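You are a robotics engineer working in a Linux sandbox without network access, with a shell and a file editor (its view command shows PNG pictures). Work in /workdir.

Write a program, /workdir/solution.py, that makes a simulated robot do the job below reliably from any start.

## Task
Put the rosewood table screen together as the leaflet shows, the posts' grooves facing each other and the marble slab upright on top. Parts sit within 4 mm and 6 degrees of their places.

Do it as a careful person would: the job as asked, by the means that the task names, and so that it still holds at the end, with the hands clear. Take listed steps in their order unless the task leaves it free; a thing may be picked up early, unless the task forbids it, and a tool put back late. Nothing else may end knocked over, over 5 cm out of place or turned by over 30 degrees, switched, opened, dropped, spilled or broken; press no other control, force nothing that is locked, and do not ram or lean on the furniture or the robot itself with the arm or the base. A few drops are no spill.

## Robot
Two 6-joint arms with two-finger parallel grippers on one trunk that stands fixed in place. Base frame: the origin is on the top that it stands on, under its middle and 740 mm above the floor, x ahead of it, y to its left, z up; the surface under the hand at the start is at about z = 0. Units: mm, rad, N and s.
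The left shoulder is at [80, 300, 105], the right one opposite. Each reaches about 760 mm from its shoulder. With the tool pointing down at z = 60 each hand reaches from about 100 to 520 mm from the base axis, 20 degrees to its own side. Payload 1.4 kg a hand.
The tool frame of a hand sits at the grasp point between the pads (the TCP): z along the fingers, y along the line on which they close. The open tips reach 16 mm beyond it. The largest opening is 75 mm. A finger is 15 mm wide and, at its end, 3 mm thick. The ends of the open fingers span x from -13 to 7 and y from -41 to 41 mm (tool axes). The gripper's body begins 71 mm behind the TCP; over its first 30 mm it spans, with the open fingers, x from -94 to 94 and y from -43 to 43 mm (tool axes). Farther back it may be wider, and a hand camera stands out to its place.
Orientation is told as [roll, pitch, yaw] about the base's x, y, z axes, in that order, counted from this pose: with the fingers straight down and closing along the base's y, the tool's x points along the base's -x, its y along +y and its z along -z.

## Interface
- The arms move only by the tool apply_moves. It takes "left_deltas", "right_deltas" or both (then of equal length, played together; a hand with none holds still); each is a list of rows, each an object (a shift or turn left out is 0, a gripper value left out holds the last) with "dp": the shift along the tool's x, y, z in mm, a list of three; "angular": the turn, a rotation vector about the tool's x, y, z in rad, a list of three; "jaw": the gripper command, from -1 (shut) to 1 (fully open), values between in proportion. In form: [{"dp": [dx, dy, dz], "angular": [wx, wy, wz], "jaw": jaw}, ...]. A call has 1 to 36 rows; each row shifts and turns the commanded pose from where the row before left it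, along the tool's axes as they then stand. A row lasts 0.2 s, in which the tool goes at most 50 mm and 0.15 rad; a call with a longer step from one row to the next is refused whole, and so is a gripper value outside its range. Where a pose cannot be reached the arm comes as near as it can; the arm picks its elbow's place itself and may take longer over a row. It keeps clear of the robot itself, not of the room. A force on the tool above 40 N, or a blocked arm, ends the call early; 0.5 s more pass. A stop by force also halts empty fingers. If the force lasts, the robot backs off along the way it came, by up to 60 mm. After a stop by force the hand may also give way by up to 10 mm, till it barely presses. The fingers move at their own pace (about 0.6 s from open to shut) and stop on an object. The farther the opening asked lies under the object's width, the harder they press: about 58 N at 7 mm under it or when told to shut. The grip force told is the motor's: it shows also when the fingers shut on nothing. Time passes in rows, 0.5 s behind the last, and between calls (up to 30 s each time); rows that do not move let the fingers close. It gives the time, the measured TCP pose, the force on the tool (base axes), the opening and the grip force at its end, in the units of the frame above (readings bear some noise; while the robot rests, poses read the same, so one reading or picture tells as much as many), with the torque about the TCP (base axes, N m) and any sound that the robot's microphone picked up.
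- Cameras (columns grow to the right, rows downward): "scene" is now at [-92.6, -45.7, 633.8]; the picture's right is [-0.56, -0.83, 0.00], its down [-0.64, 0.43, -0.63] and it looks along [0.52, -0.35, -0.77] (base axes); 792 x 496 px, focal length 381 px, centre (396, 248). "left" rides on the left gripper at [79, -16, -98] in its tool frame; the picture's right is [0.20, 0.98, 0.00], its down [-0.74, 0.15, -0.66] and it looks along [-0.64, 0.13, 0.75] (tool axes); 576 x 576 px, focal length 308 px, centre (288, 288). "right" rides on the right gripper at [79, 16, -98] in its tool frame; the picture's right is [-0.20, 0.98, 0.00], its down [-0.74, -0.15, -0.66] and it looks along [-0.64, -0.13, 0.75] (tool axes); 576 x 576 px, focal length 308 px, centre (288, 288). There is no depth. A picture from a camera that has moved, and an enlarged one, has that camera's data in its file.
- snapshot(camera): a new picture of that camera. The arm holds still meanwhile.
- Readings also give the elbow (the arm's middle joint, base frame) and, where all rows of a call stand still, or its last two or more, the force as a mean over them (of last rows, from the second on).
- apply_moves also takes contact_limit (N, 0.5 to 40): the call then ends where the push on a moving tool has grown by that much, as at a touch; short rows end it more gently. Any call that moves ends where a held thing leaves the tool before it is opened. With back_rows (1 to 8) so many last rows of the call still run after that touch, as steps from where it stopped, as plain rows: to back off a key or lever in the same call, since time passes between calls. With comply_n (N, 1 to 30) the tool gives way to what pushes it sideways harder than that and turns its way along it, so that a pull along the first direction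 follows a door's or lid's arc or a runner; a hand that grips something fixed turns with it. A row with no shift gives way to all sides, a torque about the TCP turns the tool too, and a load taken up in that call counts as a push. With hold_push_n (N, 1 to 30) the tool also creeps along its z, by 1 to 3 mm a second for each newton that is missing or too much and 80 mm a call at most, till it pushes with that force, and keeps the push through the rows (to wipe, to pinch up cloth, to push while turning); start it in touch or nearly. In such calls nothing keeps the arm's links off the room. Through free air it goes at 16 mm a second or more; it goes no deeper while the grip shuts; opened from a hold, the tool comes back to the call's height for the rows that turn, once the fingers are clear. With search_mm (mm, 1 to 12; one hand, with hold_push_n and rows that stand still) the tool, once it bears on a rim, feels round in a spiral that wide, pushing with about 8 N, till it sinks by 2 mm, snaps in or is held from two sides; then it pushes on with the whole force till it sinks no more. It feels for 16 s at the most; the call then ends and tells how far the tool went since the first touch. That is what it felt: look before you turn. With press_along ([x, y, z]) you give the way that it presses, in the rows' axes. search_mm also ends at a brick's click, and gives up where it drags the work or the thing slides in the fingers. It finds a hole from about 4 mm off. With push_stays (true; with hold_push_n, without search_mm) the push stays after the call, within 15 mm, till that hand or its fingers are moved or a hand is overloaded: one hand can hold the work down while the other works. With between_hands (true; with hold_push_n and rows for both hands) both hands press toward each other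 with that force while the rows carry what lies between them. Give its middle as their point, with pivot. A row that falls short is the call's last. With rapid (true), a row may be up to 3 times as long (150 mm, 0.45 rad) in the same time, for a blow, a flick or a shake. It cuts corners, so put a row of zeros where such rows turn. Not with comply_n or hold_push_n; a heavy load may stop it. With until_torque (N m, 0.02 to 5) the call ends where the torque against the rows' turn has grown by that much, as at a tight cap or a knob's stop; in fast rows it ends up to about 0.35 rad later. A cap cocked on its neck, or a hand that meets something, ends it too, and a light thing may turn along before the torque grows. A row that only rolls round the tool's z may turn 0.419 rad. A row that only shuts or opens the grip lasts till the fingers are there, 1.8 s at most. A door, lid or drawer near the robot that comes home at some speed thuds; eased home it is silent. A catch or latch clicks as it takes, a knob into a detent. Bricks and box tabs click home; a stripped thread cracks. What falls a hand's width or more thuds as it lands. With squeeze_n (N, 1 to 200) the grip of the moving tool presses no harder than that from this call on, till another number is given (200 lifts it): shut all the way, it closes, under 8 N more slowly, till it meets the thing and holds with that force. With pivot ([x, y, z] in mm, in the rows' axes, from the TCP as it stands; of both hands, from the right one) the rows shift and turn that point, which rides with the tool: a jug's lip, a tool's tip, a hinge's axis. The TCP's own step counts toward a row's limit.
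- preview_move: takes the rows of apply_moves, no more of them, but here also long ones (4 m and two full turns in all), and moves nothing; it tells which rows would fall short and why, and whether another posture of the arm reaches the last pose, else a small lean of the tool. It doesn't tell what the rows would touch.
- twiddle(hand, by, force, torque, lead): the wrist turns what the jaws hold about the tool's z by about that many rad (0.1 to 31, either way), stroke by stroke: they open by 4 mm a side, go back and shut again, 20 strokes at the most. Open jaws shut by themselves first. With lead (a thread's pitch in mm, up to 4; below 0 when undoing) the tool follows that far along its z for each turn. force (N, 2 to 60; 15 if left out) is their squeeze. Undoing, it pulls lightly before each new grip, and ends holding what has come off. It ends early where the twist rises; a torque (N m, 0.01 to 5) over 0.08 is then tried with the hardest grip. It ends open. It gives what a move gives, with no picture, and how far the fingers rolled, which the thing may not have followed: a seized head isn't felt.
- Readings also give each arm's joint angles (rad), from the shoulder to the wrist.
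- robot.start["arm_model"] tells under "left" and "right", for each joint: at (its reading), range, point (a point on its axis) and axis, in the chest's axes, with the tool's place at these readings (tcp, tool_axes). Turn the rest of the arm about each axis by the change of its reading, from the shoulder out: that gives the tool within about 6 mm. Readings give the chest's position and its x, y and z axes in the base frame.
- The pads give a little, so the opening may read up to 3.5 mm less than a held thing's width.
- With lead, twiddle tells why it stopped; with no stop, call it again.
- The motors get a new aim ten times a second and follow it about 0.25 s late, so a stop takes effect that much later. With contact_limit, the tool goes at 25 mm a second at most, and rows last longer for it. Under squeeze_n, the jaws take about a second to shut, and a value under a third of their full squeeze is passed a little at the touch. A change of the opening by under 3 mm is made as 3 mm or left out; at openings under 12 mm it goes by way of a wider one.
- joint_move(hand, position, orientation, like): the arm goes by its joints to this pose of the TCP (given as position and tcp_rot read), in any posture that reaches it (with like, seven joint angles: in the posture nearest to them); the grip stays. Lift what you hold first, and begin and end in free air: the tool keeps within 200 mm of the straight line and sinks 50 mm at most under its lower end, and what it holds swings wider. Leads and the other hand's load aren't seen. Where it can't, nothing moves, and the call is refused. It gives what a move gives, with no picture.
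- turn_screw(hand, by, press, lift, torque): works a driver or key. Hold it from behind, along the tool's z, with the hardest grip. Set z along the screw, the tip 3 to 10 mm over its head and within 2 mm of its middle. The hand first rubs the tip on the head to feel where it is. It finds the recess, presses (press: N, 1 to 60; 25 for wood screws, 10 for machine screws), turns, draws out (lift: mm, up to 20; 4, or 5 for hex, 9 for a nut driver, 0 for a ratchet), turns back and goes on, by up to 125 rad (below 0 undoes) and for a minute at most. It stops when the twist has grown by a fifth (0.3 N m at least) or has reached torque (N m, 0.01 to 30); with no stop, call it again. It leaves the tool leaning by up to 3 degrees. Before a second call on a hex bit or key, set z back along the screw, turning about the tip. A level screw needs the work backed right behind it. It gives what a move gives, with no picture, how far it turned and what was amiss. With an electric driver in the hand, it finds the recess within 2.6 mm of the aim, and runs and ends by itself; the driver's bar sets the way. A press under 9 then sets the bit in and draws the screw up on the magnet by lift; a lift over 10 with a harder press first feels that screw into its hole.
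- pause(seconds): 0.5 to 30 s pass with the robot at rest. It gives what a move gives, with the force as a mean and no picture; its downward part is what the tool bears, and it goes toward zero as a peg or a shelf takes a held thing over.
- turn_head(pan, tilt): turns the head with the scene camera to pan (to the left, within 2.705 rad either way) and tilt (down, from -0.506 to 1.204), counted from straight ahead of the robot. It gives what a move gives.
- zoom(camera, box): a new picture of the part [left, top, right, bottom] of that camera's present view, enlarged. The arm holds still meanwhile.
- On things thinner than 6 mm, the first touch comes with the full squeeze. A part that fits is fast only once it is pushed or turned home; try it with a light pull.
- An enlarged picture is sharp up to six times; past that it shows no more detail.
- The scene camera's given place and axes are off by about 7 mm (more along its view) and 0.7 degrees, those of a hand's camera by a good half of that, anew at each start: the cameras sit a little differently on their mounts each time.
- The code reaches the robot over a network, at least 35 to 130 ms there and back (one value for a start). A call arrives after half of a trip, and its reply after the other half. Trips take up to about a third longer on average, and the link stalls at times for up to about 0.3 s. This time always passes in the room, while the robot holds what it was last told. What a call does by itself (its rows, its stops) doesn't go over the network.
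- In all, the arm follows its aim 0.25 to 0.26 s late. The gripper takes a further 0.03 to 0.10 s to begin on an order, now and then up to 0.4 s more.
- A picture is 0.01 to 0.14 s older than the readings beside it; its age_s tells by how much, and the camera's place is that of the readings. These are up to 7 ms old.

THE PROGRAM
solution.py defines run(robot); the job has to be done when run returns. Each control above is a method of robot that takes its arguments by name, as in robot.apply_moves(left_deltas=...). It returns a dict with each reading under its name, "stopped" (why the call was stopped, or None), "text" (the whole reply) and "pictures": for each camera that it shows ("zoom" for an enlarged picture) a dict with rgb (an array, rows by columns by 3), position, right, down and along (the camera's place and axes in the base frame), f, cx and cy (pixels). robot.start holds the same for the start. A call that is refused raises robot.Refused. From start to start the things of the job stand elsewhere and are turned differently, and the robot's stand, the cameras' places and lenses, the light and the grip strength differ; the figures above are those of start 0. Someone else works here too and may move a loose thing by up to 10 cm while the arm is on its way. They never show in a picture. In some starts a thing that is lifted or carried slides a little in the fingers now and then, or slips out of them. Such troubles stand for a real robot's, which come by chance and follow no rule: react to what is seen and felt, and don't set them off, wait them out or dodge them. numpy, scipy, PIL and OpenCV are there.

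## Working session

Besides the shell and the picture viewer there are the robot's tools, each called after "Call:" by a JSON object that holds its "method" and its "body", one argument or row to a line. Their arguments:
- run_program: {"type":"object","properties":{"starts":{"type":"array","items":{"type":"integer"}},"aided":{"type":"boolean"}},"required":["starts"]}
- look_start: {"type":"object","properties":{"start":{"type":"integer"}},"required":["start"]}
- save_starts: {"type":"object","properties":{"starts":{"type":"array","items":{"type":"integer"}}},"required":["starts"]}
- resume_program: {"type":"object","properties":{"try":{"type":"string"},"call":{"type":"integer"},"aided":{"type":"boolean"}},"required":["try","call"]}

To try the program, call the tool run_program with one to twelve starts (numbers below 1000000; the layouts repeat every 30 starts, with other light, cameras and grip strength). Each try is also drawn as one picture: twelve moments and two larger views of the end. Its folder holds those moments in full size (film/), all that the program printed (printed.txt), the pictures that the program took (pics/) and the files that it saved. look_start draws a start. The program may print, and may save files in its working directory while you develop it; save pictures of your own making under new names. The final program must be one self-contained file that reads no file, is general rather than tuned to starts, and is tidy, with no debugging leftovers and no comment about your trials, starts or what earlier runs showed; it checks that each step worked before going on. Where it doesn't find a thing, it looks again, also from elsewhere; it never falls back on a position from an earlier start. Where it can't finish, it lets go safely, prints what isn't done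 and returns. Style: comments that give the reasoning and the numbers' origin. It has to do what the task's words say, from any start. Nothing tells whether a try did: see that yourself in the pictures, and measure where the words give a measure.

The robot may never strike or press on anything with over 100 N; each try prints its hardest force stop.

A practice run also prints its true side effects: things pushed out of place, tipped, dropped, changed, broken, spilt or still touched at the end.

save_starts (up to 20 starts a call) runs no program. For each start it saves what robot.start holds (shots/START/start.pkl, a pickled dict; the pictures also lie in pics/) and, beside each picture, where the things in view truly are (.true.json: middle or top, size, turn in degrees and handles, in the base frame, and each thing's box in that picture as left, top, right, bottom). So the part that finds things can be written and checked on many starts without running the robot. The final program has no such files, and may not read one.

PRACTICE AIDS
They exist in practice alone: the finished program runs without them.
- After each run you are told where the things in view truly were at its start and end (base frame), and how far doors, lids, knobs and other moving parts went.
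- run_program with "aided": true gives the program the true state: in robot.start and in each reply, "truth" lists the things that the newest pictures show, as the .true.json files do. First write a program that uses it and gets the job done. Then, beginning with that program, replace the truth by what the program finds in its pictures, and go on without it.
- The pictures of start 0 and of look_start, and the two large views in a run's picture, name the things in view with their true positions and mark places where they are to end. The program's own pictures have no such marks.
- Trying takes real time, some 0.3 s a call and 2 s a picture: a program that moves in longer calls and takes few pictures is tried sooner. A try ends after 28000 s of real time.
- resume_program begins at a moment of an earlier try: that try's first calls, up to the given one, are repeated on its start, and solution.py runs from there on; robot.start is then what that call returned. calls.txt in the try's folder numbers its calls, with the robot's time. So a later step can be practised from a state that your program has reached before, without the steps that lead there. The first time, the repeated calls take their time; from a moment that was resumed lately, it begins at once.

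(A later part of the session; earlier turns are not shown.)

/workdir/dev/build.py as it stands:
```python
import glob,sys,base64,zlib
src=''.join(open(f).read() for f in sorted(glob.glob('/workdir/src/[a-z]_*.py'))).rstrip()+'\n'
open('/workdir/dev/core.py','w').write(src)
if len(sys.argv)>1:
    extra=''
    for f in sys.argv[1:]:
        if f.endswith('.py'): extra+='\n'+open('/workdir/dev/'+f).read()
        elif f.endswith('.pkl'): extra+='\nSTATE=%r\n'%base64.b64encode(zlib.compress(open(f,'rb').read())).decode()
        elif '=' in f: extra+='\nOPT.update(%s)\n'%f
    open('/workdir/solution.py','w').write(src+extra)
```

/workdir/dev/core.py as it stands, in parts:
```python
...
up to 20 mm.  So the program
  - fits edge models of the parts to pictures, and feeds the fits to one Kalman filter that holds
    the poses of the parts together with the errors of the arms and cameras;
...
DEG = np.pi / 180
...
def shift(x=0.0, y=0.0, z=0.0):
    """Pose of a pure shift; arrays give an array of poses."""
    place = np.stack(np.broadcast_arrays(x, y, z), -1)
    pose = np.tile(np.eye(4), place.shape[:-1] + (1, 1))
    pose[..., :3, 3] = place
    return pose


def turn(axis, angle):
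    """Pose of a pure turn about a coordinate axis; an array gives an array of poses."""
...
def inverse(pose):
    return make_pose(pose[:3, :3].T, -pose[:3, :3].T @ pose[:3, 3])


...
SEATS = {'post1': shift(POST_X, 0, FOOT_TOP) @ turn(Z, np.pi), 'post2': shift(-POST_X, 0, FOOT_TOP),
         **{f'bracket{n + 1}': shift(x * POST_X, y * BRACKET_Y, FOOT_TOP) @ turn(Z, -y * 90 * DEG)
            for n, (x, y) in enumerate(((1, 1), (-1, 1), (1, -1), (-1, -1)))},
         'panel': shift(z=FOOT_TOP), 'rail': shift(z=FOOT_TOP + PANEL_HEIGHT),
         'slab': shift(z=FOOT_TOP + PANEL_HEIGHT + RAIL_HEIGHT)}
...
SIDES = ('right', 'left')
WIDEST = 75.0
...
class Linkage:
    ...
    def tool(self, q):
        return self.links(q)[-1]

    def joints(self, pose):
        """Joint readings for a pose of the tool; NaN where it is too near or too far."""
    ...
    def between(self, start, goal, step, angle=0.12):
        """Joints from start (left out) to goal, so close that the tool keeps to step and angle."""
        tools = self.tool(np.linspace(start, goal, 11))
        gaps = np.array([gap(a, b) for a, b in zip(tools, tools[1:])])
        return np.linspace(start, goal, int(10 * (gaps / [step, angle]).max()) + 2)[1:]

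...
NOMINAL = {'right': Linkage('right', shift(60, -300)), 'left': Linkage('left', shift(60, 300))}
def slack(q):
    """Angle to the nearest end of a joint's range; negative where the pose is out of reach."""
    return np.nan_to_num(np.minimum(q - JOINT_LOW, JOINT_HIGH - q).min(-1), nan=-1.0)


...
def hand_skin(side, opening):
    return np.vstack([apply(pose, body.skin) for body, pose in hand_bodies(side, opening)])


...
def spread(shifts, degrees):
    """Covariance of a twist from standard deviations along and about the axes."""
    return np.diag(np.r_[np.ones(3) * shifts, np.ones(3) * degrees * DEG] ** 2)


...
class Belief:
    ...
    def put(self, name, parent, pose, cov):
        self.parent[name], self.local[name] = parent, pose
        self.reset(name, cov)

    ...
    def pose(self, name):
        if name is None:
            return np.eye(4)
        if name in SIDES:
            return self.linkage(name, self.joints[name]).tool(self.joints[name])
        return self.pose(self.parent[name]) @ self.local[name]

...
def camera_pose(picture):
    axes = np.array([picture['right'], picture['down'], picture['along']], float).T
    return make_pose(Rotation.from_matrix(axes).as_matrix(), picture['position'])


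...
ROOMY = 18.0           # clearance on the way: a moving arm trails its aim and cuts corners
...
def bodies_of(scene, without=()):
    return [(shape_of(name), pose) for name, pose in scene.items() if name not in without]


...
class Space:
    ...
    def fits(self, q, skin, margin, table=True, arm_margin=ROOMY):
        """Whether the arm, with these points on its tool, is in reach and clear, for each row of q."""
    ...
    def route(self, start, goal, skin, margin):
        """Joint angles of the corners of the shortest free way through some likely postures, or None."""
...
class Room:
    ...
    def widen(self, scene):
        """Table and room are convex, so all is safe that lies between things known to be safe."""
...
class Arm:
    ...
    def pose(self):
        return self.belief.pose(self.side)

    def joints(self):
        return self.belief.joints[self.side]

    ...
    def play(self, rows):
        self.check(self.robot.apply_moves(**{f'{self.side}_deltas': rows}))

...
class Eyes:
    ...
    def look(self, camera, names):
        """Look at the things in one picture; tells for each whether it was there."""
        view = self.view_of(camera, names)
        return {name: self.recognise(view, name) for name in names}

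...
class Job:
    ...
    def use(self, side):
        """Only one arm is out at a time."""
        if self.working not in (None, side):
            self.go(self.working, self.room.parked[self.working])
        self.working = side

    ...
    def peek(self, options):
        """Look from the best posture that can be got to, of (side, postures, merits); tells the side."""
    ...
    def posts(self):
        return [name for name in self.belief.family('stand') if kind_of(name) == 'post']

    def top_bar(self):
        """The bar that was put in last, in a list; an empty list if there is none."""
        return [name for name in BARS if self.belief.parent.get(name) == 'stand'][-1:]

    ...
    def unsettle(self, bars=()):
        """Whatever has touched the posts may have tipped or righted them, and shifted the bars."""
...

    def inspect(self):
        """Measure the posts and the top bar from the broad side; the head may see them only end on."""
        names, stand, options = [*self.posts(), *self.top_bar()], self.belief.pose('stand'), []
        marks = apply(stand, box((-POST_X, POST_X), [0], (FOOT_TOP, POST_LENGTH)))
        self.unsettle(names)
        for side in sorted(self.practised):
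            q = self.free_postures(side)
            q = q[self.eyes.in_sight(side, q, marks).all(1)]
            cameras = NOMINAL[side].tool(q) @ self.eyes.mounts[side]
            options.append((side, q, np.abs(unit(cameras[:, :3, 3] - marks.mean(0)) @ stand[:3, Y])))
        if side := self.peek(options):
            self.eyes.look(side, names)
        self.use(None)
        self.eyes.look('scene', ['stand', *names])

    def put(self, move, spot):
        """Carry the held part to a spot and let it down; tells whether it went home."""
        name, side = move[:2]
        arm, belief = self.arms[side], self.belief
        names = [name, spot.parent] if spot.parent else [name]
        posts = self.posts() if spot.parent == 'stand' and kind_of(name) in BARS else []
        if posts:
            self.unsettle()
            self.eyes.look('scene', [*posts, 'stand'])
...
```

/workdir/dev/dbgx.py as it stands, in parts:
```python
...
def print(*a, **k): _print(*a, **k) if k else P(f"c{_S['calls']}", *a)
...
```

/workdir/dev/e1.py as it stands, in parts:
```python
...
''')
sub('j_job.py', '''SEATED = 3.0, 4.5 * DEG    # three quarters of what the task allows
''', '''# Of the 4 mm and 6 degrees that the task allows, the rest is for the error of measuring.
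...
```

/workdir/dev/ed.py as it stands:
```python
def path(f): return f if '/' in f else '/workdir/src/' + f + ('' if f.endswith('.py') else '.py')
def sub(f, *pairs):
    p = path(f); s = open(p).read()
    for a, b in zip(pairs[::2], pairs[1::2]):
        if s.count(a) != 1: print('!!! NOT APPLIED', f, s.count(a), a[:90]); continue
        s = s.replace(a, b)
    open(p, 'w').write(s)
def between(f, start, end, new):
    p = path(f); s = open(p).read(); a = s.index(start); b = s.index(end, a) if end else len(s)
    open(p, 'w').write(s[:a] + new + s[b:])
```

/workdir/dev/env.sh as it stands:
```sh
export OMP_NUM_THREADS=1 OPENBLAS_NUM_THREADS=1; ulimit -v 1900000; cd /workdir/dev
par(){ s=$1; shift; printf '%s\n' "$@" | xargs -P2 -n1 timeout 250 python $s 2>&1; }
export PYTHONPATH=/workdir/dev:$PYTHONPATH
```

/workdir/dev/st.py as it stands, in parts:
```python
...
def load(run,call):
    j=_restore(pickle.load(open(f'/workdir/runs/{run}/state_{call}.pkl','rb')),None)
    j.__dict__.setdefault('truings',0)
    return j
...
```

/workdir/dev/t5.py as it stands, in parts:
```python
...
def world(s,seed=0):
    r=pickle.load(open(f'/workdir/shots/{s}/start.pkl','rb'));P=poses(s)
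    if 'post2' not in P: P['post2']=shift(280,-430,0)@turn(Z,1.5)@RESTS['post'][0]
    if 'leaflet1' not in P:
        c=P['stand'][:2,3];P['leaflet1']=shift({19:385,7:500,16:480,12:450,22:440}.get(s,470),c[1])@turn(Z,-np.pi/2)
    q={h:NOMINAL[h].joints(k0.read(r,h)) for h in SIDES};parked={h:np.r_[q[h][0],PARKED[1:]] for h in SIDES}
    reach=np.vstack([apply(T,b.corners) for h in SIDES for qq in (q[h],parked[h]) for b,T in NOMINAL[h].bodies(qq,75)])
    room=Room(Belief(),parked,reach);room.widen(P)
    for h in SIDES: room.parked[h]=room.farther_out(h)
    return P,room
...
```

```bash
cd /workdir/dev; . ./env.sh; cat > e7.py <<'EOF'
import sys; sys.path.insert(0,'/workdir/dev')
from ed import *
between('j_job.py', "    def inspect(self):", "    def put(self, move, spot):", '''    def broadside(self, side):
        """Free postures from which a hand's camera sees the frame from its broad side, and their merits."""
        half, aside, down, roll, far = np.mgrid[0:181:180, -45:46:15, 25:56:10, 0:360:15, 270:400:60].reshape(5, -1)
        # The frame is to show in the middle of the picture's upper half, over the fingers.
        cameras = (self.belief.pose('stand') @ shift(z=90) @ turn(Z, (half + aside) * DEG) @ turn(X, -(90 + down) * DEG)
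                   @ turn(Z, roll * DEG) @ shift(z=-far) @ turn(X, -19 * DEG))
        space = self.space(side)
        q = space.arm.joints(cameras @ inverse(self.eyes.mounts[side]))
        good = space.fits(q, hand_skin(side, WIDEST)[::9], 45.0) & (slack(q) > 0.2)
        return side, q[good], (np.cos(aside * DEG) * np.cos(down * DEG) - far / 1000)[good]

    def inspect(self):
        """Measure the posts and the top bar with a hand's camera too: the head may see them only end on."""
        names = [*self.posts(), *self.top_bar()]
        self.unsettle(names)
        if side := self.peek(map(self.broadside, sorted(self.practised))):
            self.eyes.look(side, names)
        self.use(None)
        self.eyes.look('scene', ['stand', *names])

''')
EOF
python e7.py; python build.py
cat > t9.py <<'EOF'
import sys,t5,os
from core import *
import pickle
for s in map(int,sys.argv[1:]):
    f=f'/tmp/pl_{s}.pkl'
    if os.path.exists(f): sc=pickle.load(open(f,'rb')); _,room=t5.world(s); room.widen(sc)
    else:
        pl=t5.play(s); room=pl.room; sc=dict(pl.scene); pickle.dump(sc,open(f,'wb'))
    stand=sc['stand']; sc['slab']=stand@SEATS['slab']
    r=pickle.load(open(f'/workdir/shots/{s}/start.pkl','rb'))
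    class R: start=r
    job=Job(R); job.room=room; job.space=lambda side: room.space(side,bodies_of(sc)); out=[]
    job.belief.put('stand',None,stand,spread(1,1))
    for side in SIDES:
        job.eyes.mounts[side]=inverse(NOMINAL[side].tool(job.belief.joints[side]))@camera_pose(r['pictures'][side])
        _,q,m=job.broadside(side); sp=job.space(side); best=None
        for k in np.argsort(-m)[:20]:
            if any(sp.route(room.parked[side],q[k],hand_skin(side,WIDEST),mg) for mg in (35.,ROOMY)): best=k;break
        out.append(f'{side[0]} {len(q)} '+('-' if best is None else f'{m[best]:.2f} {(NOMINAL[side].tool(q[best])[:3,3]).round()} tilt {np.degrees(np.arccos(-NOMINAL[side].tool(q[best])[2,2])):.0f}'))
    print('   ->',s,stand[:2,3].round(),round(np.degrees(np.arctan2(stand[1,0],stand[0,0]))),out,flush=True)
EOF
(python t9.py 0 1 2 3 4 5 6 7 > /tmp/a.txt 2>&1 &  python t9.py 8 9 10 11 12 13 14 15 > /tmp/b.txt 2>&1; wait); cat /tmp/a.txt /tmp/b.txt | cut -c1-260
```

```text
0 39s 536MB 14 S:r>(320,-300,-30)t0 p1:rt63 p2:r>(348,-512,45)t0 p2:rt55 p2:rt48 b1:rt55 b2:rt55 b3:r>(100,-130,0)t24 b3:rt0 b4:r>(100,-130,0)t24 b4:rt0 panel:rt30d24 rail:rt30 slab:rt58
   -> 0 [ 320. -300.] -30 ['r 0 -', 'l 145 0.64 [ 366. -187.  193.] tilt 48']
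1 40s 593MB 12 S:r>(360,-200,-30)t0 p2:rt55 p1:rt63 p1:rt48 b1:rt55 b2:rt55 b3:lt20 b4:l>(100,-70,-165)t10 b4:rt0 panel:rt30d24 rail:rt30 slab:rt58
   -> 1 [ 360. -200.] -30 ['r 53 0.64 [ 286. -296.  188.] tilt 47', 'l 154 0.61 [383. -82. 194.] tilt 45']
2 34s 613MB 15 S:r>(300,-180,180)t0 p2:rt55 p1:r>(204,-318,75)t18 p1:rt55 p1:rt48 b3:rt10 b1:r>(100,-130,30)t51 b1:rt20 b2:r>(130,-100,0)t24 b2:rt0 b4:l>(310,-40,-90)t34 b4:rt0 panel:rt30d24 rail:rt30 slab:rt58
   -> 2 [ 300. -180.] 180 ['r 0 -', 'l 292 0.64 [274. -57. 186.] tilt 52']
3 58s 613MB 13 S:r>(320,0,180)t0 p1:rt63 p2:rt63 p2:rt48 b1:lt55 b2:lt48 b3:l>(310,110,15)t24 b3:rt55 b4:l>(310,110,15)t24 b4:rt55 panel:lt30d24 rail:rt30 slab:rt70
   -> 3 [320.   0.] 180 ['r 204 0.64 [ 304. -120.  190.] tilt 48', 'l 181 0.64 [324. 119. 195.] tilt 43']
4 57s 627MB 14 S:r>(300,-220,165)t0 p1:r>(163,-446,-120)t18 p1:rt55 p2:r>(326,-523,30)t0 p2:rt55 p2:rt48 b1:rt55 b2:rt55 b3:lt55 b4:r>(130,-100,0)t24 b4:rt0 panel:rt30d24 rail:rt30 slab:rt58
   -> 4 [ 300. -220.] 165 ['r 0 -', 'l 249 0.64 [ 334. -106.  196.] tilt 44']
5 34s 629MB 12 p2:rt63 p2:rt48 p1:r>(337,-354,60)t18 p1:rt55 p1:rt48 b1:rt55 b2:rt55 b3:lt55 b4:lt48 panel:rt30d24 rail:rt30 slab:lt70
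   -> 5 [ 304. -107.] 171 ['r 40 0.64 [ 278. -223.  191.] tilt 44', 'l 283 0.64 [316.  11. 195.] tilt 45']
6 44s 646MB 15 S:r>(300,-420,-60)t0 p2:rt72 p2:rt48 p1:r>(168,-422,45)t18 p1:rt63 p1:rt48 b1:rt55 b2:rt55 b4:rt20 b3:r>(190,-70,135)t24 b3:rt0 panel:rt30d24 rail:r>(370,-580,0)t37 rail:rt30 slab:rt58
   -> 6 [ 300. -420.] -60 ['r 0 -', 'l 9 0.51 [ 336. -293.  180.] tilt 57']
7 45s 646MB 14 S:r>(280,-180,0)t0 p2:rt55 p1:r>(152,-408,-135)t18 p1:rt55 p1:rt48 b1:rt55 b3:rt10 b2:r>(250,-340,60)t24 b2:rt0 b4:r>(100,-100,-60)t51 b4:rt0 panel:rt30d24 rail:rt30 slab:rt58
   -> 7 [ 280. -180.] 0 ['r 0 -', 'l 329 0.64 [320. -41. 151.] tilt 73']
8 45s 501MB 13 S:r>(300,-220,-15)t0 p1:rt63 p1:rt48 p2:r>(384,-378,75)t0 p2:rt63 p2:rt48 b1:rt55 b2:rt55 b3:lt55 b4:lt55 panel:rt30d24 rail:rt30 slab:rt58
   -> 8 [ 300. -220.] -15 ['r 0 -', 'l 264 0.64 [ 325. -103.  195.] tilt 45']
9 40s 573MB 13 S:r>(320,-140,0)t0 p2:rt63 p2:rt48 p1:r>(190,-316,90)t18 p1:rt63 p1:rt48 b1:rt30 b2:rt30 b3:lt55 b4:lt48 panel:rt30d24 rail:rt30 slab:rt58
   -> 9 [ 320. -140.] 0 ['r 9 0.51 [ 254. -239.  192.] tilt 45', 'l 330 0.64 [289. -13. 180.] tilt 57']
10 54s 575MB 18 S:r>(240,-40,-90)t20 p2:rt63 p2:rt48 p1:r>(176,-228,105)t20 p1:rt55 p1:rt48 b1:l>(340,-40,0)t42 b1:rt55 b2:l>(340,-40,0)t24 b2:lt55 b3:l>(100,80,-15)t18 b3:rt0 b4:l>(370,110,-105)t18 b4:lt0 panel:rt30d24 rail:rt30 S:r>(240,-40,-98)t44 slab:rt58
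   -> 10 [240. -40.] -98 ['r 3 0.51 [133. -92. 192.] tilt 45', 'l 32 0.51 [151.  40. 194.] tilt 45']
11 26s 575MB 12 p1:rt63 p2:rt63 p2:rt24 b1:lt55 b2:lt55 b3:l>(220,-160,-15)t48 b3:rt55 b4:l>(220,-160,-15)t42 b4:rt50 panel:rt40d40 rail:rt30 slab:rt70
   -> 11 [231.  22.] 23 ['r 95 0.64 [272. -90. 192.] tilt 44', 'l 96 0.64 [209. 147. 183.] tilt 51']
12 52s 597MB 13 S:r>(200,-500,-90)t0 p1:r>(206,-362,-105)t18 p1:rt55 p2:r>(296,-512,-105)t0 p2:rt55 p2:rt48 b1:rt10 b2:rt10 b3:rt10 b4:rt10 panel:rt30d24 rail:rt22 slab:rt58
   -> 12 [ 200. -500.] -90 ['r 0 -', 'l 0 -']
13 51s 610MB 12 S:r>(300,-240,-135)t0 p1:r>(204,-348,75)t27 p1:rt55 p2:rt63 p2:rt48 b1:rt10 b2:rt20 b3:rt10 b4:rt10 panel:rt30d24 rail:rt30 slab:rt58
   -> 13 [ 300. -240.] -135 ['r 0 -', 'l 279 0.64 [ 233. -123.  172.] tilt 63']
14 64s 617MB 15 rail:r>(310,-70,0)t0 S:r>(340,-180,0)t0 p2:rt55 p1:r>(206,-422,-105)t18 p1:rt55 p1:rt48 b1:rt55 b2:lt48 b3:r>(130,-100,105)t24 b3:rt55 b4:r>(130,-100,0)t24 b4:rt0 panel:rt30d24 rail:rt22 slab:rt58
   -> 14 [ 340. -180.] 0 ['r 2 0.51 [ 274. -279.  191.] tilt 45', 'l 328 0.64 [362. -59. 190.] tilt 47']
15 53s 632MB 17 rail:r>(310,-190,0)t0 S:r>(240,-100,15)t0 p1:rt63 p1:rt48 p2:rt70 p2:rt48 b1:l>(370,20,-30)t24 b1:rt20 b2:l>(280,140,120)t0 b2:rt55 b3:r>(250,-310,-135)t51 b3:rt0 b4:r>(250,-310,-135)t51 b4:rt0 panel:rt22d24 rail:rt22 slab:rt58
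   -> 15 [ 240. -100.] 15 ['r 0 -', 'l 282 0.64 [244.  44. 150.] tilt 73']
```

```bash
cd /workdir/dev; . ./env.sh; cat > e7b.py <<'EOF'
import sys; sys.path.insert(0,'/workdir/dev')
from ed import *
sub('j_job.py', "np.mgrid[0:181:180, -45:46:15, 25:56:10, 0:360:15, 270:400:60].reshape(5, -1)", "np.mgrid[0:181:180, -70:71:10, 20:61:10, 0:360:15, 220:400:50].reshape(5, -1)",
 "45.0) & (slack(q) > 0.2)", "35.0) & (slack(q) > 0.1)")
EOF
python e7b.py; python build.py
(python t9.py 0 1 2 3 4 5 6 7 > /tmp/a.txt 2>&1 &  python t9.py 8 9 10 11 12 13 14 15 > /tmp/b.txt 2>&1; wait); cat /tmp/a.txt /tmp/b.txt | cut -c1-260
```

```text
   -> 0 [ 320. -300.] -30 ['r 69 0.59 [ 261. -360.  158.] tilt 52', 'l 587 0.72 [ 346. -221.  166.] tilt 52']
   -> 1 [ 360. -200.] -30 ['r 375 0.72 [ 332. -275.  162.] tilt 49', 'l 727 0.72 [ 394. -125.  166.] tilt 49']
   -> 2 [ 300. -180.] 180 ['r 92 0.59 [ 279. -261.  158.] tilt 51', 'l 894 0.72 [ 311. -101.  167.] tilt 50']
   -> 3 [320.   0.] 180 ['r 861 0.72 [286. -88. 142.] tilt 67', 'l 779 0.72 [344.  82. 160.] tilt 52']
   -> 4 [ 300. -220.] 165 ['r 58 0.71 [ 260. -290.  163.] tilt 49', 'l 819 0.72 [ 334. -146.  166.] tilt 50']
   -> 5 [ 304. -107.] 171 ['r 343 0.72 [ 313. -190.  158.] tilt 51', 'l 975 0.72 [310. -28. 167.] tilt 50']
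   -> 6 [ 300. -420.] -60 ['r 97 0.71 [ 223. -441.  164.] tilt 49', 'l 115 0.54 [ 343. -293.  176.] tilt 57']
   -> 7 [ 280. -180.] 0 ['r 49 0.59 [ 259. -261.  158.] tilt 51', 'l 995 0.72 [ 281. -101.  169.] tilt 49']
   -> 8 [ 300. -220.] -15 ['r 58 0.71 [ 260. -290.  163.] tilt 49', 'l 843 0.72 [ 333. -146.  166.] tilt 49']
   -> 9 [ 320. -140.] 0 ['r 249 0.72 [ 324. -220.  164.] tilt 48', 'l 1049 0.72 [322. -60. 168.] tilt 49']
   -> 10 [240. -40.] -98 ['r 64 0.61 [117. -92. 172.] tilt 56', 'l 304 0.54 [145.  45. 183.] tilt 50']
   -> 11 [231.  22.] 23 ['r 525 0.72 [266. -49. 165.] tilt 48', 'l 416 0.72 [173.  88. 156.] tilt 57']
   -> 12 [ 200. -500.] -90 ['r 29 0.71 [ 122. -479.  162.] tilt 49', 'l 4 0.23 [ 322. -305.  205.] tilt 61']
   -> 13 [ 300. -240.] -135 ['r 34 0.71 [ 230. -199.  162.] tilt 49', 'l 784 0.72 [ 243. -185.  168.] tilt 49']
   -> 14 [ 340. -180.] 0 ['r 212 0.71 [ 330. -260.  164.] tilt 48', 'l 1001 0.72 [370. -97. 156.] tilt 56']
   -> 15 [ 240. -100.] 15 ['r 106 0.71 [ 250. -179.  164.] tilt 48', 'l 847 0.72 [255.   2. 120.] tilt 77']
```

```bash
cd /workdir/dev; . ./env.sh; cat > e7c.py <<'EOF'
import sys; sys.path.insert(0,'/workdir/dev')
from ed import *
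between('j_job.py', "    def broadside(self, side):", "    def inspect(self):", '''    def broadside(self, side):
        """Free postures from which a hand's camera sees the frame from its broad side, and their merits."""
        half, aside, down, roll = np.mgrid[0:181:180, -70:71:10, 20:61:10, 0:360:15].reshape(4, -1) * DEG
        far = np.array([[230], [280], [330]])
        # The frame is to fill the upper half of the picture, over the fingers.
        cameras = (self.belief.pose('stand') @ shift(z=95) @ turn(Z, half + aside) @ turn(X, -90 * DEG - down)
                   @ turn(Z, roll) @ shift(z=-far) @ turn(X, -18 * DEG))
        space = self.space(side)
        q = space.arm.joints(cameras @ inverse(self.eyes.mounts[side])).reshape(-1, 6)
        good = space.fits(q, hand_skin(side, WIDEST)[::9], 35.0) & (slack(q) > 0.1)
        return side, q[good], (np.cos(aside) * np.cos(down) - np.abs(far - 290) / 1000).ravel()[good]

''')
EOF
python e7c.py; python build.py
(python t9.py 0 1 2 3 4 5 6 7 > /tmp/a.txt 2>&1 &  python t9.py 8 9 10 11 12 13 14 15 > /tmp/b.txt 2>&1; wait); cat /tmp/a.txt /tmp/b.txt | cut -c1-260; python build.py dbg.py maxtroubles=4
```

```text
   -> 0 [ 320. -300.] -30 ['r 47 0.82 [ 248. -353.  169.] tilt 48', 'l 417 0.93 [ 375. -173.  189.] tilt 52']
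   -> 1 [ 360. -200.] -30 ['r 347 0.93 [ 287. -315.  186.] tilt 48', 'l 537 0.93 [417. -71. 186.] tilt 51']
   -> 2 [ 300. -180.] 180 ['r 62 0.82 [ 263. -262.  169.] tilt 48', 'l 681 0.93 [270. -38. 175.] tilt 61']
   -> 3 [320.   0.] 180 ['r 743 0.93 [ 298. -139.  180.] tilt 56', 'l 676 0.93 [325. 137. 190.] tilt 47']
   -> 4 [ 300. -220.] 165 ['r 28 0.82 [ 251. -295.  170.] tilt 47', 'l 616 0.93 [321. -83. 189.] tilt 52']
   -> 5 [ 304. -107.] 171 ['r 298 0.93 [ 276. -241.  186.] tilt 48', 'l 759 0.93 [298.  38. 176.] tilt 61']
   -> 6 [ 300. -420.] -60 ['r 81 0.87 [ 214. -445.  170.] tilt 48', 'l 65 0.80 [ 349. -285.  183.] tilt 56']
   -> 7 [ 280. -180.] 0 ['r 21 0.82 [ 243. -262.  169.] tilt 48', 'l 770 0.93 [245. -32. 158.] tilt 73']
   -> 8 [ 300. -220.] -15 ['r 26 0.82 [ 251. -295.  170.] tilt 47', 'l 631 0.93 [315. -80. 183.] tilt 56']
   -> 9 [ 320. -140.] 0 ['r 204 0.87 [ 267. -266.  187.] tilt 48', 'l 811 0.93 [304.  -2. 187.] tilt 52']
   -> 10 [240. -40.] -98 ['r 76 0.87 [108. -93. 178.] tilt 55', 'l 277 0.80 [141.  58. 186.] tilt 52']
   -> 11 [231.  22.] 23 ['r 508 0.93 [ 279. -106.  187.] tilt 48', 'l 410 0.93 [195. 157. 184.] tilt 51']
   -> 12 [ 200. -500.] -90 ['r 11 0.82 [ 115. -472.  170.] tilt 47', 'l 0 -']
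   -> 13 [ 300. -240.] -135 ['r 10 0.87 [ 216. -199.  165.] tilt 51', 'l 594 0.93 [ 203. -145.  191.] tilt 48']
   -> 14 [ 340. -180.] 0 ['r 173 0.82 [ 321. -269.  168.] tilt 48', 'l 778 0.93 [374. -37. 172.] tilt 60']
   -> 15 [ 240. -100.] 15 ['r 82 0.87 [ 242. -190.  169.] tilt 48', 'l 705 0.93 [234.  58. 137.] tilt 83']
```

Call:
{"method": "run_program", "body": {
  "starts": [123,97,117,106]
}}

```text
start 123: the program ran to its end; ended at 959 s after 553 calls; force stops 0; side effects: none; picture: runs/044_start123/film.png
truly, at the start (base frame, mm): screen stand middle [277.0, 34.0, 14.0], turned -122.0 degrees; grooved post middle [159.0, -185.0, 9.0], turned 122.0 degrees; grooved post middle [256.0, -196.0, 9.0], turned 91.0 degrees; carved bracket middle [266.0, 318.0, 46.0], turned -171.0 degrees; carved bracket middle [272.0, 278.0, 46.0], turned -171.0 degrees; carved bracket middle [279.0, 239.0, 46.0], turned -171.0 degrees; carved bracket middle [285.0, 200.0, 46.0], turned -171.0 degrees; carved panel middle [323.0, 266.0, 25.0], turned -81.0 degrees; cross rail middle [348.0, -186.0, 8.0], turned 62.0 degrees; marble slab middle [368.0, 274.0, 89.0], turned -81.0 degrees; slotted holder middle [319.0, 266.0, 11.0], turned -81.0 degrees; small block middle [338.0, 460.0, 11.0], turned -76.0 degrees; small block middle [188.0, 489.0, 11.0], turned -102.0 degrees; leaflet middle [545.0, 31.0, 133.0], turned -82.0 degrees; small block middle [256.0, 557.0, 11.0], turned -87.0 degrees; large cap block middle [363.0, 610.0, 18.0], turned -82.0 degrees
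truly, at the end (base frame, mm): screen stand middle [337.0, -6.0, 14.0], turned 179.0 degrees; grooved post middle [259.0, -5.0, 82.0], turned -1.0 degrees; grooved post middle [415.0, -7.0, 82.0], turned 179.0 degrees; carved bracket middle [415.0, -36.0, 53.0], turned -90.0 degrees; carved bracket middle [259.0, -34.0, 53.0], turned -90.0 degrees; carved bracket middle [415.0, 22.0, 53.0], turned 89.0 degrees; carved bracket middle [260.0, 24.0, 53.0], turned 89.0 degrees; carved panel middle [337.0, -6.0, 47.0], turned -1.0 degrees; cross rail middle [337.0, -6.0, 74.0], turned -1.0 degrees; marble slab middle [337.0, -6.0, 164.0], turned 179.0 degrees; small block middle [256.0, 489.0, 11.0], turned -99.0 degrees; small block middle [188.0, 489.0, 11.0], turned -102.0 degrees; small block middle [338.0, 460.0, 11.0], turned -76.0 degrees; small block middle [256.0, 557.0, 11.0], turned -87.0 degrees; small block middle [328.0, 525.0, 11.0], turned 10.0 degrees; small block middle [188.0, 557.0, 11.0], turned 5.0 degrees
c553 The screen is put together.
sdr> sdr> p2r* p1r p1r* b1l b1l* b2l b3l> b3r* b4l> b4r* pll rlr sbr
end calls 553 pics 154 real 918s sim 958s

start 97: the program ran to its end; ended at 1053 s after 662 calls; force stops 0; side effects: none; picture: runs/044_start97/film.png
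truly, at the start (base frame, mm): screen stand middle [276.0, -239.0, 14.0], turned 75.0 degrees; grooved post middle [172.0, -434.0, 9.0], turned 95.0 degrees; grooved post middle [274.0, -437.0, 9.0], turned 78.0 degrees; carved bracket middle [146.0, 56.0, 46.0], turned -163.0 degrees; carved bracket middle [157.0, 17.0, 46.0], turned -163.0 degrees; carved bracket middle [169.0, -21.0, 46.0], turned -163.0 degrees; carved bracket middle [180.0, -59.0, 46.0], turned -163.0 degrees; carved panel middle [209.0, 12.0, 25.0], turned -73.0 degrees; cross rail middle [376.0, -465.0, 8.0], turned 63.0 degrees; marble slab middle [253.0, 25.0, 89.0], turned -73.0 degrees; small block middle [378.0, 275.0, 11.0], turned 10.0 degrees; large cap block middle [413.0, 360.0, 18.0], turned -82.0 degrees; small block middle [388.0, 210.0, 11.0], turned -76.0 degrees; small block middle [306.0, 307.0, 11.0], turned -87.0 degrees; small block middle [306.0, 239.0, 11.0], turned -99.0 degrees; small block middle [306.0, 375.0, 11.0], turned -6.0 degrees
truly, at the end (base frame, mm): screen stand middle [339.0, -280.0, 14.0], turned 149.0 degrees; grooved post middle [272.0, -240.0, 82.0], turned -31.0 degrees; grooved post middle [406.0, -321.0, 82.0], turned 149.0 degrees; carved bracket middle [420.0, -296.0, 53.0], turned 59.0 degrees; carved bracket middle [287.0, -215.0, 53.0], turned 59.0 degrees; carved bracket middle [257.0, -265.0, 53.0], turned -121.0 degrees; carved bracket middle [390.0, -345.0, 53.0], turned -121.0 degrees; carved panel middle [339.0, -281.0, 47.0], turned 149.0 degrees; cross rail middle [340.0, -281.0, 74.0], turned 149.0 degrees; marble slab middle [340.0, -281.0, 164.0], turned 149.0 degrees; small block middle [306.0, 375.0, 11.0], turned -6.0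 degrees; small block middle [238.0, 375.0, 11.0], turned -83.0 degrees; small block middle [306.0, 307.0, 11.0], turned -87.0 degrees; small block middle [238.0, 307.0, 11.0], turned 5.0 degrees; column plinth middle [328.0, 500.0, 69.0], turned -90.0 degrees; large cap block middle [413.0, 360.0, 18.0], turned -82.0 degrees
c73 Trouble: the right arm was stopped in row 1 (right hand): the held thing left the tool; the commanded pose is now the measured one.
c437 Trouble: the grip on the bracket4 is 0 mm wide.
c662 The screen is put together.
sdr> sdr> sdr> p1r p2r> p2r p2r* b1r b2r> b2r* b3l> b3l> b3r b4r> b4r> b4r plr rlr*** sbr
end calls 662 pics 187 real 973s sim 1053s

start 117: the program ran to its end; ended at 730 s after 410 calls; force stops 0; side effects: none; picture: runs/044_start117/film.png
truly, at the start (base frame, mm): screen stand middle [281.0, 94.0, 14.0], turned -144.0 degrees; grooved post middle [77.0, 142.0, 9.0], turned 41.0 degrees; grooved post middle [86.0, -35.0, 9.0], turned 33.0 degrees; carved bracket middle [323.0, 468.0, 46.0], turned 157.0 degrees; carved bracket middle [308.0, 431.0, 46.0], turned 157.0 degrees; carved bracket middle [293.0, 394.0, 46.0], turned 157.0 degrees; carved bracket middle [277.0, 357.0, 46.0], turned 157.0 degrees; carved panel middle [345.0, 394.0, 25.0], turned -113.0 degrees; cross rail middle [167.0, -97.0, 8.0], turned -106.0 degrees; marble slab middle [387.0, 376.0, 89.0], turned -113.0 degrees; slotted holder middle [341.0, 396.0, 11.0], turned -113.0 degrees; leaflet middle [499.0, -37.0, 133.0], turned -131.0 degrees; small block middle [598.0, 544.0, 11.0], turned -40.0 degrees; small block middle [598.0, 448.0, 11.0], turned -144.0 degrees
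truly, at the end (base frame, mm): screen stand middle [223.0, 97.0, 14.0], turned -62.0 degrees; grooved post middle [186.0, 166.0, 82.0], turned -61.0 degrees; grooved post middle [260.0, 28.0, 82.0], turned -152.0 degrees; cross rail middle [158.0, -100.0, 8.0], turned 180.0 degrees; slotted holder middle [341.0, 396.0, 11.0], turned -113.0 degrees
c242 Trouble: the right arm was stopped in row 9 (right hand): the held thing left the tool; the commanded pose is now the measured one.
c262 Trouble: the post2 is not where it was.
c386 Trouble: no way is found to go on.
c399 Trouble: no way is found to go on.
c410 Trouble: no way is found to go on.
EXC SystemError('max troubles')
sdl> sdl> p1l> p1r p1r* p2l> p2r p2r p2l> p2r rlr> None None None
end calls 410 pics 132 real 717s sim 726s

start 106: the program ran to its end; ended at 892 s after 550 calls; force stops 0; side effects: none; picture: runs/044_start106/film.png
truly, at the start (base frame, mm): screen stand middle [229.0, -207.0, 14.0], turned -101.0 degrees; grooved post middle [178.0, -415.0, 9.0], turned 63.0 degrees; grooved post middle [284.0, -418.0, 9.0], turned 114.0 degrees; carved bracket middle [262.0, 73.0, 46.0], turned -147.0 degrees; carved bracket middle [283.0, 39.0, 46.0], turned -147.0 degrees; carved bracket middle [305.0, 5.0, 46.0], turned -147.0 degrees; carved bracket middle [326.0, -28.0, 46.0], turned -147.0 degrees; carved panel middle [334.0, 48.0, 25.0], turned -57.0 degrees; cross rail middle [391.0, -548.0, 8.0], turned -119.0 degrees; marble slab middle [373.0, 73.0, 89.0], turned -57.0 degrees; small block middle [378.0, 275.0, 11.0], turned 10.0 degrees; large cap block middle [413.0, 360.0, 18.0], turned -82.0 degrees; small block middle [388.0, 210.0, 11.0], turned -76.0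 degrees; small block middle [306.0, 307.0, 11.0], turned -87.0 degrees; small block middle [306.0, 239.0, 11.0], turned -99.0 degrees; small block middle [306.0, 375.0, 11.0], turned -6.0 degrees
truly, at the end (base frame, mm): screen stand middle [319.0, -182.0, 14.0], turned 165.0 degrees; grooved post middle [243.0, -161.0, 82.0], turned -15.0 degrees; grooved post middle [394.0, -203.0, 82.0], turned 165.0 degrees; carved bracket middle [401.0, -174.0, 53.0], turned 75.0 degrees; carved bracket middle [251.0, -133.0, 53.0], turned 75.0 degrees; carved bracket middle [386.0, -231.0, 53.0], turned -105.0 degrees; carved bracket middle [236.0, -190.0, 53.0], turned -105.0 degrees; carved panel middle [319.0, -182.0, 47.0], turned 165.0 degrees; cross rail middle [319.0, -182.0, 74.0], turned -15.0 degrees; marble slab middle [318.0, -182.0, 164.0], turned -15.0 degrees; small block middle [306.0, 375.0, 11.0], turned -6.0 degrees; small block middle [238.0, 375.0, 11.0], turned -83.0 degrees; small block middle [306.0, 307.0, 11.0], turned -87.0 degrees; small block middle [238.0, 307.0, 11.0], turned 5.0 degrees; column plinth middle [328.0, 500.0, 69.0], turned -90.0 degrees; large cap block middle [413.0, 360.0, 18.0], turned -82.0 degrees
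c550 The screen is put together.
sdr> sdr> p1r* p2r> p2r p2r b1r b2r* b3l b3l b4l* plr rlr sdr> sbl**
end calls 550 pics 159 real 855s sim 892s
```

```bash
cd /workdir/dev; . ./env.sh; ./lg 44_start117 195 412 "line to|learn|swing|settled|credit" | cut -c1-190 | head -150
```

```text
[198] jaw 36 -> 36.1
[202] fit 85 c202 l post2 True 0.65/0.65 sh1.00 f 987 [0.8 -0.5 1.3 -0.2 0.3 0.1]
[204] fit 86 c204 l post2 True 0.61/0.62 sh1.00 f 930 [-0.2 0.7 0.2 -0.1 0.1 -0.1]
[210] jaw 0.0 -> 19.2
[213] fit 87 c213 l post2 True 0.72/0.72/0.71 sh0.66 f 879 [-0.3 -0.3 -0.3 0.7 0.4 0.3]
[217] fit 88 c217 l post2 True 0.66/0.66/0.66 sh0.65 f 884 [0.1 0. -0.2 -0. -0. -0. ]
[219] fit 89 c219 l post2 True 0.64/0.65/0.65 sh0.65 f 888 [0.1 0. -0.1 -0. -0. -0. ]
[223] jaw 36 -> 36.4
[226] fit 90 c226 l post2 True 0.65/0.65 sh1.00 f 737 [-0.1 1. 1.5 -0.2 0. -0. ]
[226] ## c226 431s plan(0s) post2:r -> post1 tilt 55 drop 0
[230] jaw 36 -> 36.1
[234] fit 91 c234 r post2 True 0.57/0.57 sh0.83 f 566 [0.3 -0.7 1. -0. 0. 0.1]
[236] fit 92 c236 r post2 True 0.59/0.60 sh0.82 f 504 [0.5 -0.5 0.5 0. -0. 0. ]
[241] jaw 0.0 -> 19.2
[242] ## STOP apply_moves stopped in row 9 (right hand): the held thing left the tool; the commanded pose is now the measured one
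[242] ## c242 Trouble: the right arm was stopped in row 9 (right hand): the held thing left the tool; the commanded pose is now the measured one.
[243] jaw 12.0 -> 12.0
[246] ## take stock
[247] fit 93 c247 s stand True 0.66/0.66 sh0.92 f 1309 [1.4 -1.4 -0.3 0.1 -0.1 -1.5]
[248] fit 94 c248 s rail True 0.79/0.79 sh1.00 f 1950 [1.6 -0.1 -0. 0. -0. -0.1]
[251] fit 95 c251 s holder True 0.71/0.71 sh0.22 f 1336 [3.2 -1.8 -0.8 0. 0. -0.3]
[256] fit 96 c256 s post2 id 0.77/0.46/0.51/0.48/0.84/0.48/0.72/0.20 sh1.00 f 1462 [0.5 -2.3 0.1 -1.3 -0. -0. ]
[256] ## c256 460s plan(0s) post2:r -> post1 tilt 63 drop 0
[257] jaw 36 -> 35.9
[261] fit 97 c261 r post2 False 0.02/0.02 sh1.00 f 540 [0.1 -0.3 -0.2 -0. -0. 0. ]
[262] fit 98 c262 s post2 False 0.04/0.04 sh0.51 f 1726 [-0. 0. 0.1 -0. -0. -0. ]
[262] ## c262 Trouble: the post2 is not where it was.
[265] ## take stock
[268] fit 99 c268 s stand True 0.70/0.70 sh0.91 f 1779 [0.1 -0.7 -1. 0. 0.1 -0.1]
[269] fit 100 c269 s rail True 0.82/0.82 sh1.00 f 1958 [-0. 0.1 -0.1 0. -0. -0. ]
[270] fit 101 c270 s holder True 0.67/0.67 sh0.30 f 1211 [0.3 0.2 -0.1 0. 0. 0.1]
[277] fit 102 c277 s post2 id 0.71/0.66/0.52/0.43/0.76/0.71/0.74/0.29 sh1.00 f 1970 [0.1 -1. 1.4 -1. 0. 0. ]
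[277] ## c277 481s plan(1s) post2:l -> ([54.0, 107.0], 150) tilt 0 drop 0
[278] jaw 36 -> 36.4
[282] fit 103 c282 l post2 True 0.65/0.65 sh1.00 f 608 [-1.8 1.1 -1.1 -0. -0.4 -0.3]
[284] fit 104 c284 l post2 True 0.66/0.66 sh1.00 f 525 [-0.3 -0.1 -0.4 0.2 -0.1 -0.1]
[288] jaw 0.0 -> 19.5
[291] fit 105 c291 l post2 True 0.61/0.61/0.61 sh0.75 f 484 [0.3 -0.1 -1. 0.2 0.2 -0.2]
[295] fit 106 c295 l post2 True 0.54/0.55/0.55 sh0.75 f 488 [0.5 0.1 -0.1 -0. -0.1 -0.3]
[297] fit 107 c297 l post2 True 0.54/0.54/0.54 sh0.75 f 488 [0.3 0.1 -0.1 -0. -0.1 -0.2]
[302] jaw 36 -> 36.4
[305] fit 108 c305 l post2 True 0.59/0.59 sh1.00 f 515 [0.3 -0. 1.3 0.2 0.1 -0.1]
[305] ## c305 507s plan(0s) post2:r -> post1 tilt 90 drop 0
[309] jaw 36 -> 35.9
[313] fit 109 c313 r post2 True 0.70/0.70 sh0.60 f 592 [0.1 -1.1 -0.9 -0.1 -0.1 0.1]
[315] fit 110 c315 r post2 True 0.67/0.68 sh0.69 f 590 [-0.1 0.4 -0.8 0. -0. -0. ]
[319] jaw 0.0 -> 19.2
[322] fit 111 c322 r post2 True 0.65/0.60/0.60 sh0.69 f 499 [0. -0.2 -0.1 -0.1 -0.1 0.1]
[326] fit 112 c326 r post2 True 0.47/0.48/0.47 sh0.69 f 308 [-0.1 -0. -0. -0.1 0. 0. ]
[327] fit 113 c327 s stand True 0.68/0.68 sh0.72 f 1739 [0.6 0.3 -0.5 0. 0. 0. ]
[329] fit 114 c329 r post2 True 0.47/0.48/0.48 sh0.69 f 308 [-0.1 -0. -0. -0.1 0. 0. ]
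[330] fit 115 c330 s stand True 0.66/0.67 sh0.70 f 1749 [0. 0.1 -0.1 0. -0. -0. ]
[333] fit 116 c333 s post2 True 0.74/0.74/0.72 sh0.05 f 1541 [0.3 2.5 0.5 -0.1 0.1 -0.5]
[333] fit 117 c333 s stand True 0.67/0.68 sh0.69 f 1541 [0. 0.1 -0.1 0. -0. 0. ]
[334] fit 118 c334 r post2 True 0.47/0.48/0.48 sh0.69 f 308 [-0.1 0. 0. -0. 0. 0. ]
[335] fit 119 c335 s stand True 0.67/0.67 sh0.69 f 1749 [-0. 0. -0.1 0. -0. -0. ]
[342] jaw 36 -> 36.1
[345] fit 120 c345 r stand True 0.66/0.68 sh0.09 f 308 [0. 1. 1.5 0.2 0.1 -0. ]
[345] fit 121 c345 r post2 True 0.68/0.70/0.70/0.70 sh0.40 f 308 [-0.4 0. 0.4 -0. -0.2 0. ]
[348] ## take stock
[349] fit 122 c349 s stand True 0.63/0.64 sh0.91 f 1757 [-0.3 0.7 -0.1 0. 0. 0.4]
[352] fit 123 c352 s rail True 0.80/0.80 sh1.00 f 1970 [0.2 -0. 0. 0. -0. 0. ]
[355] fit 124 c355 s holder True 0.73/0.73 sh0.21 f 1345 [0.3 -0.4 -0.2 0. -0. -0.1]
[360] fit 125 c360 s post2 id 0.29/0.28/0.26/0.50/0.50/0.14/0.54/0.47 sh0.49 f 1946 [-12.4 -0.1 32.7 -0. 0.5 0. ]
[361] fit 126 c361 s post2 id 0.34/0.32/0.57/0.52/0.52/0.50/0.59/0.51 sh0.36 f 1875 [0.2 -0. -20.7 -0. -0.1 -0. ]
[361] ## c361 584s plan(19s) rail:r -> ([160.0, -100.0], 0) tilt 0 drop 0
[362] jaw 34 -> 33.3
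[366] fit 127 c366 r rail True 0.76/0.76 sh1.00 f 515 [-0.6 0.6 -0.2 0.1 0.1 -0.1]
[368] fit 128 c368 r rail True 0.69/0.69 sh1.00 f 496 [0.3 0.3 0.1 0. -0. 0. ]
[371] jaw 0.0 -> 16.9
[374] fit 129 c374 r rail True 0.73/0.72/0.72 sh0.64 f 453 [0.4 -0.2 0. -0.1 0.1 -0.2]
[377] fit 130 c377 r rail True 0.79/0.85/0.85 sh0.65 f 459 [0. 0. -0. 0. 0. 0.]
[379] fit 131 c379 r rail True 0.79/0.83/0.85 sh0.65 f 459 [0. 0. -0. 0. 0. 0.]
[383] jaw 34 -> 33.8
[386] fit 132 c386 r rail True 0.71/0.71 sh1.00 f 503 [-1. 0.3 -0.4 -0.1 0.1 -0.1]
[386] ## c386 635s plan(23s) None
[386] ## c386 Trouble: no way is found to go on.
[388] ## take stock
[391] fit 133 c391 s stand True 0.65/0.66 sh0.91 f 1789 [-0.3 -0.2 -0.4 0. 0. -0. ]
[392] fit 134 c392 s holder True 0.68/0.68 sh0.29 f 1211 [-0. 0.1 -0.1 0. 0. 0.1]
[397] fit 135 c397 s post2 id 0.33/0.23/0.25/0.53/0.34/0.22/0.21/0.31/0.22 sh0.41 f 1853 [-5.1 0.1 -30.3 -0. -5.6 0. ]
[398] fit 136 c398 s post2 id 0.57/0.37/0.37/0.52/0.60/0.39/0.44/0.50/0.57 sh0.36 f 1857 [0. 0. -17.6 0. -0. -0. ]
[399] fit 137 c399 s rail id 0.63 sh1.00 f 1701 [6.1 -1.3 -0.2 -0. -0.1 -2.9]
[399] ## c399 672s plan(14s) None
[399] ## c399 Trouble: no way is found to go on.
[399] ## take stock
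[402] fit 138 c402 s stand True 0.65/0.66 sh0.91 f 1800 [-0.2 -0. -0.4 0. 0. 0. ]
[403] fit 139 c403 s holder True 0.67/0.67 sh0.29 f 1219 [-0. 0.1 -0.1 0. 0. 0. ]
[408] fit 140 c408 s rail id 0.76/0.26/0.20/0.32/0.32/0.27/0.34/0.46/0.47 sh1.00 f 1726 [4.7 -2.5 -0.2 -0. -0.1 -4.7]
[409] fit 141 c409 s post2 id 0.12/0.32/0.53/0.51/0.49/0.45/0.53/0.52 sh0.40 f 1930 [-11.4 0.1 -30.1 -0. -1.2 0. ]
[410] fit 142 c410 s post2 id 0.35/0.37/0.60/0.53/0.53/0.50/0.59/0.53 sh0.33 f 1876 [-0.2 0. -16.7 -0. 0.1 0. ]
[410] ## c410 717s plan(26s) None
[410] ## c410 Trouble: no way is found to go on.
[410] ## EXC SystemError('max troubles')
[410] Traceback (most recent call last):
[410] ## sdl> sdl> p1l> p1r p1r* p2l> p2r p2r p2l> p2r rlr> None None None
[410] ## end calls 410 pics 132 real 717s sim 726s
```

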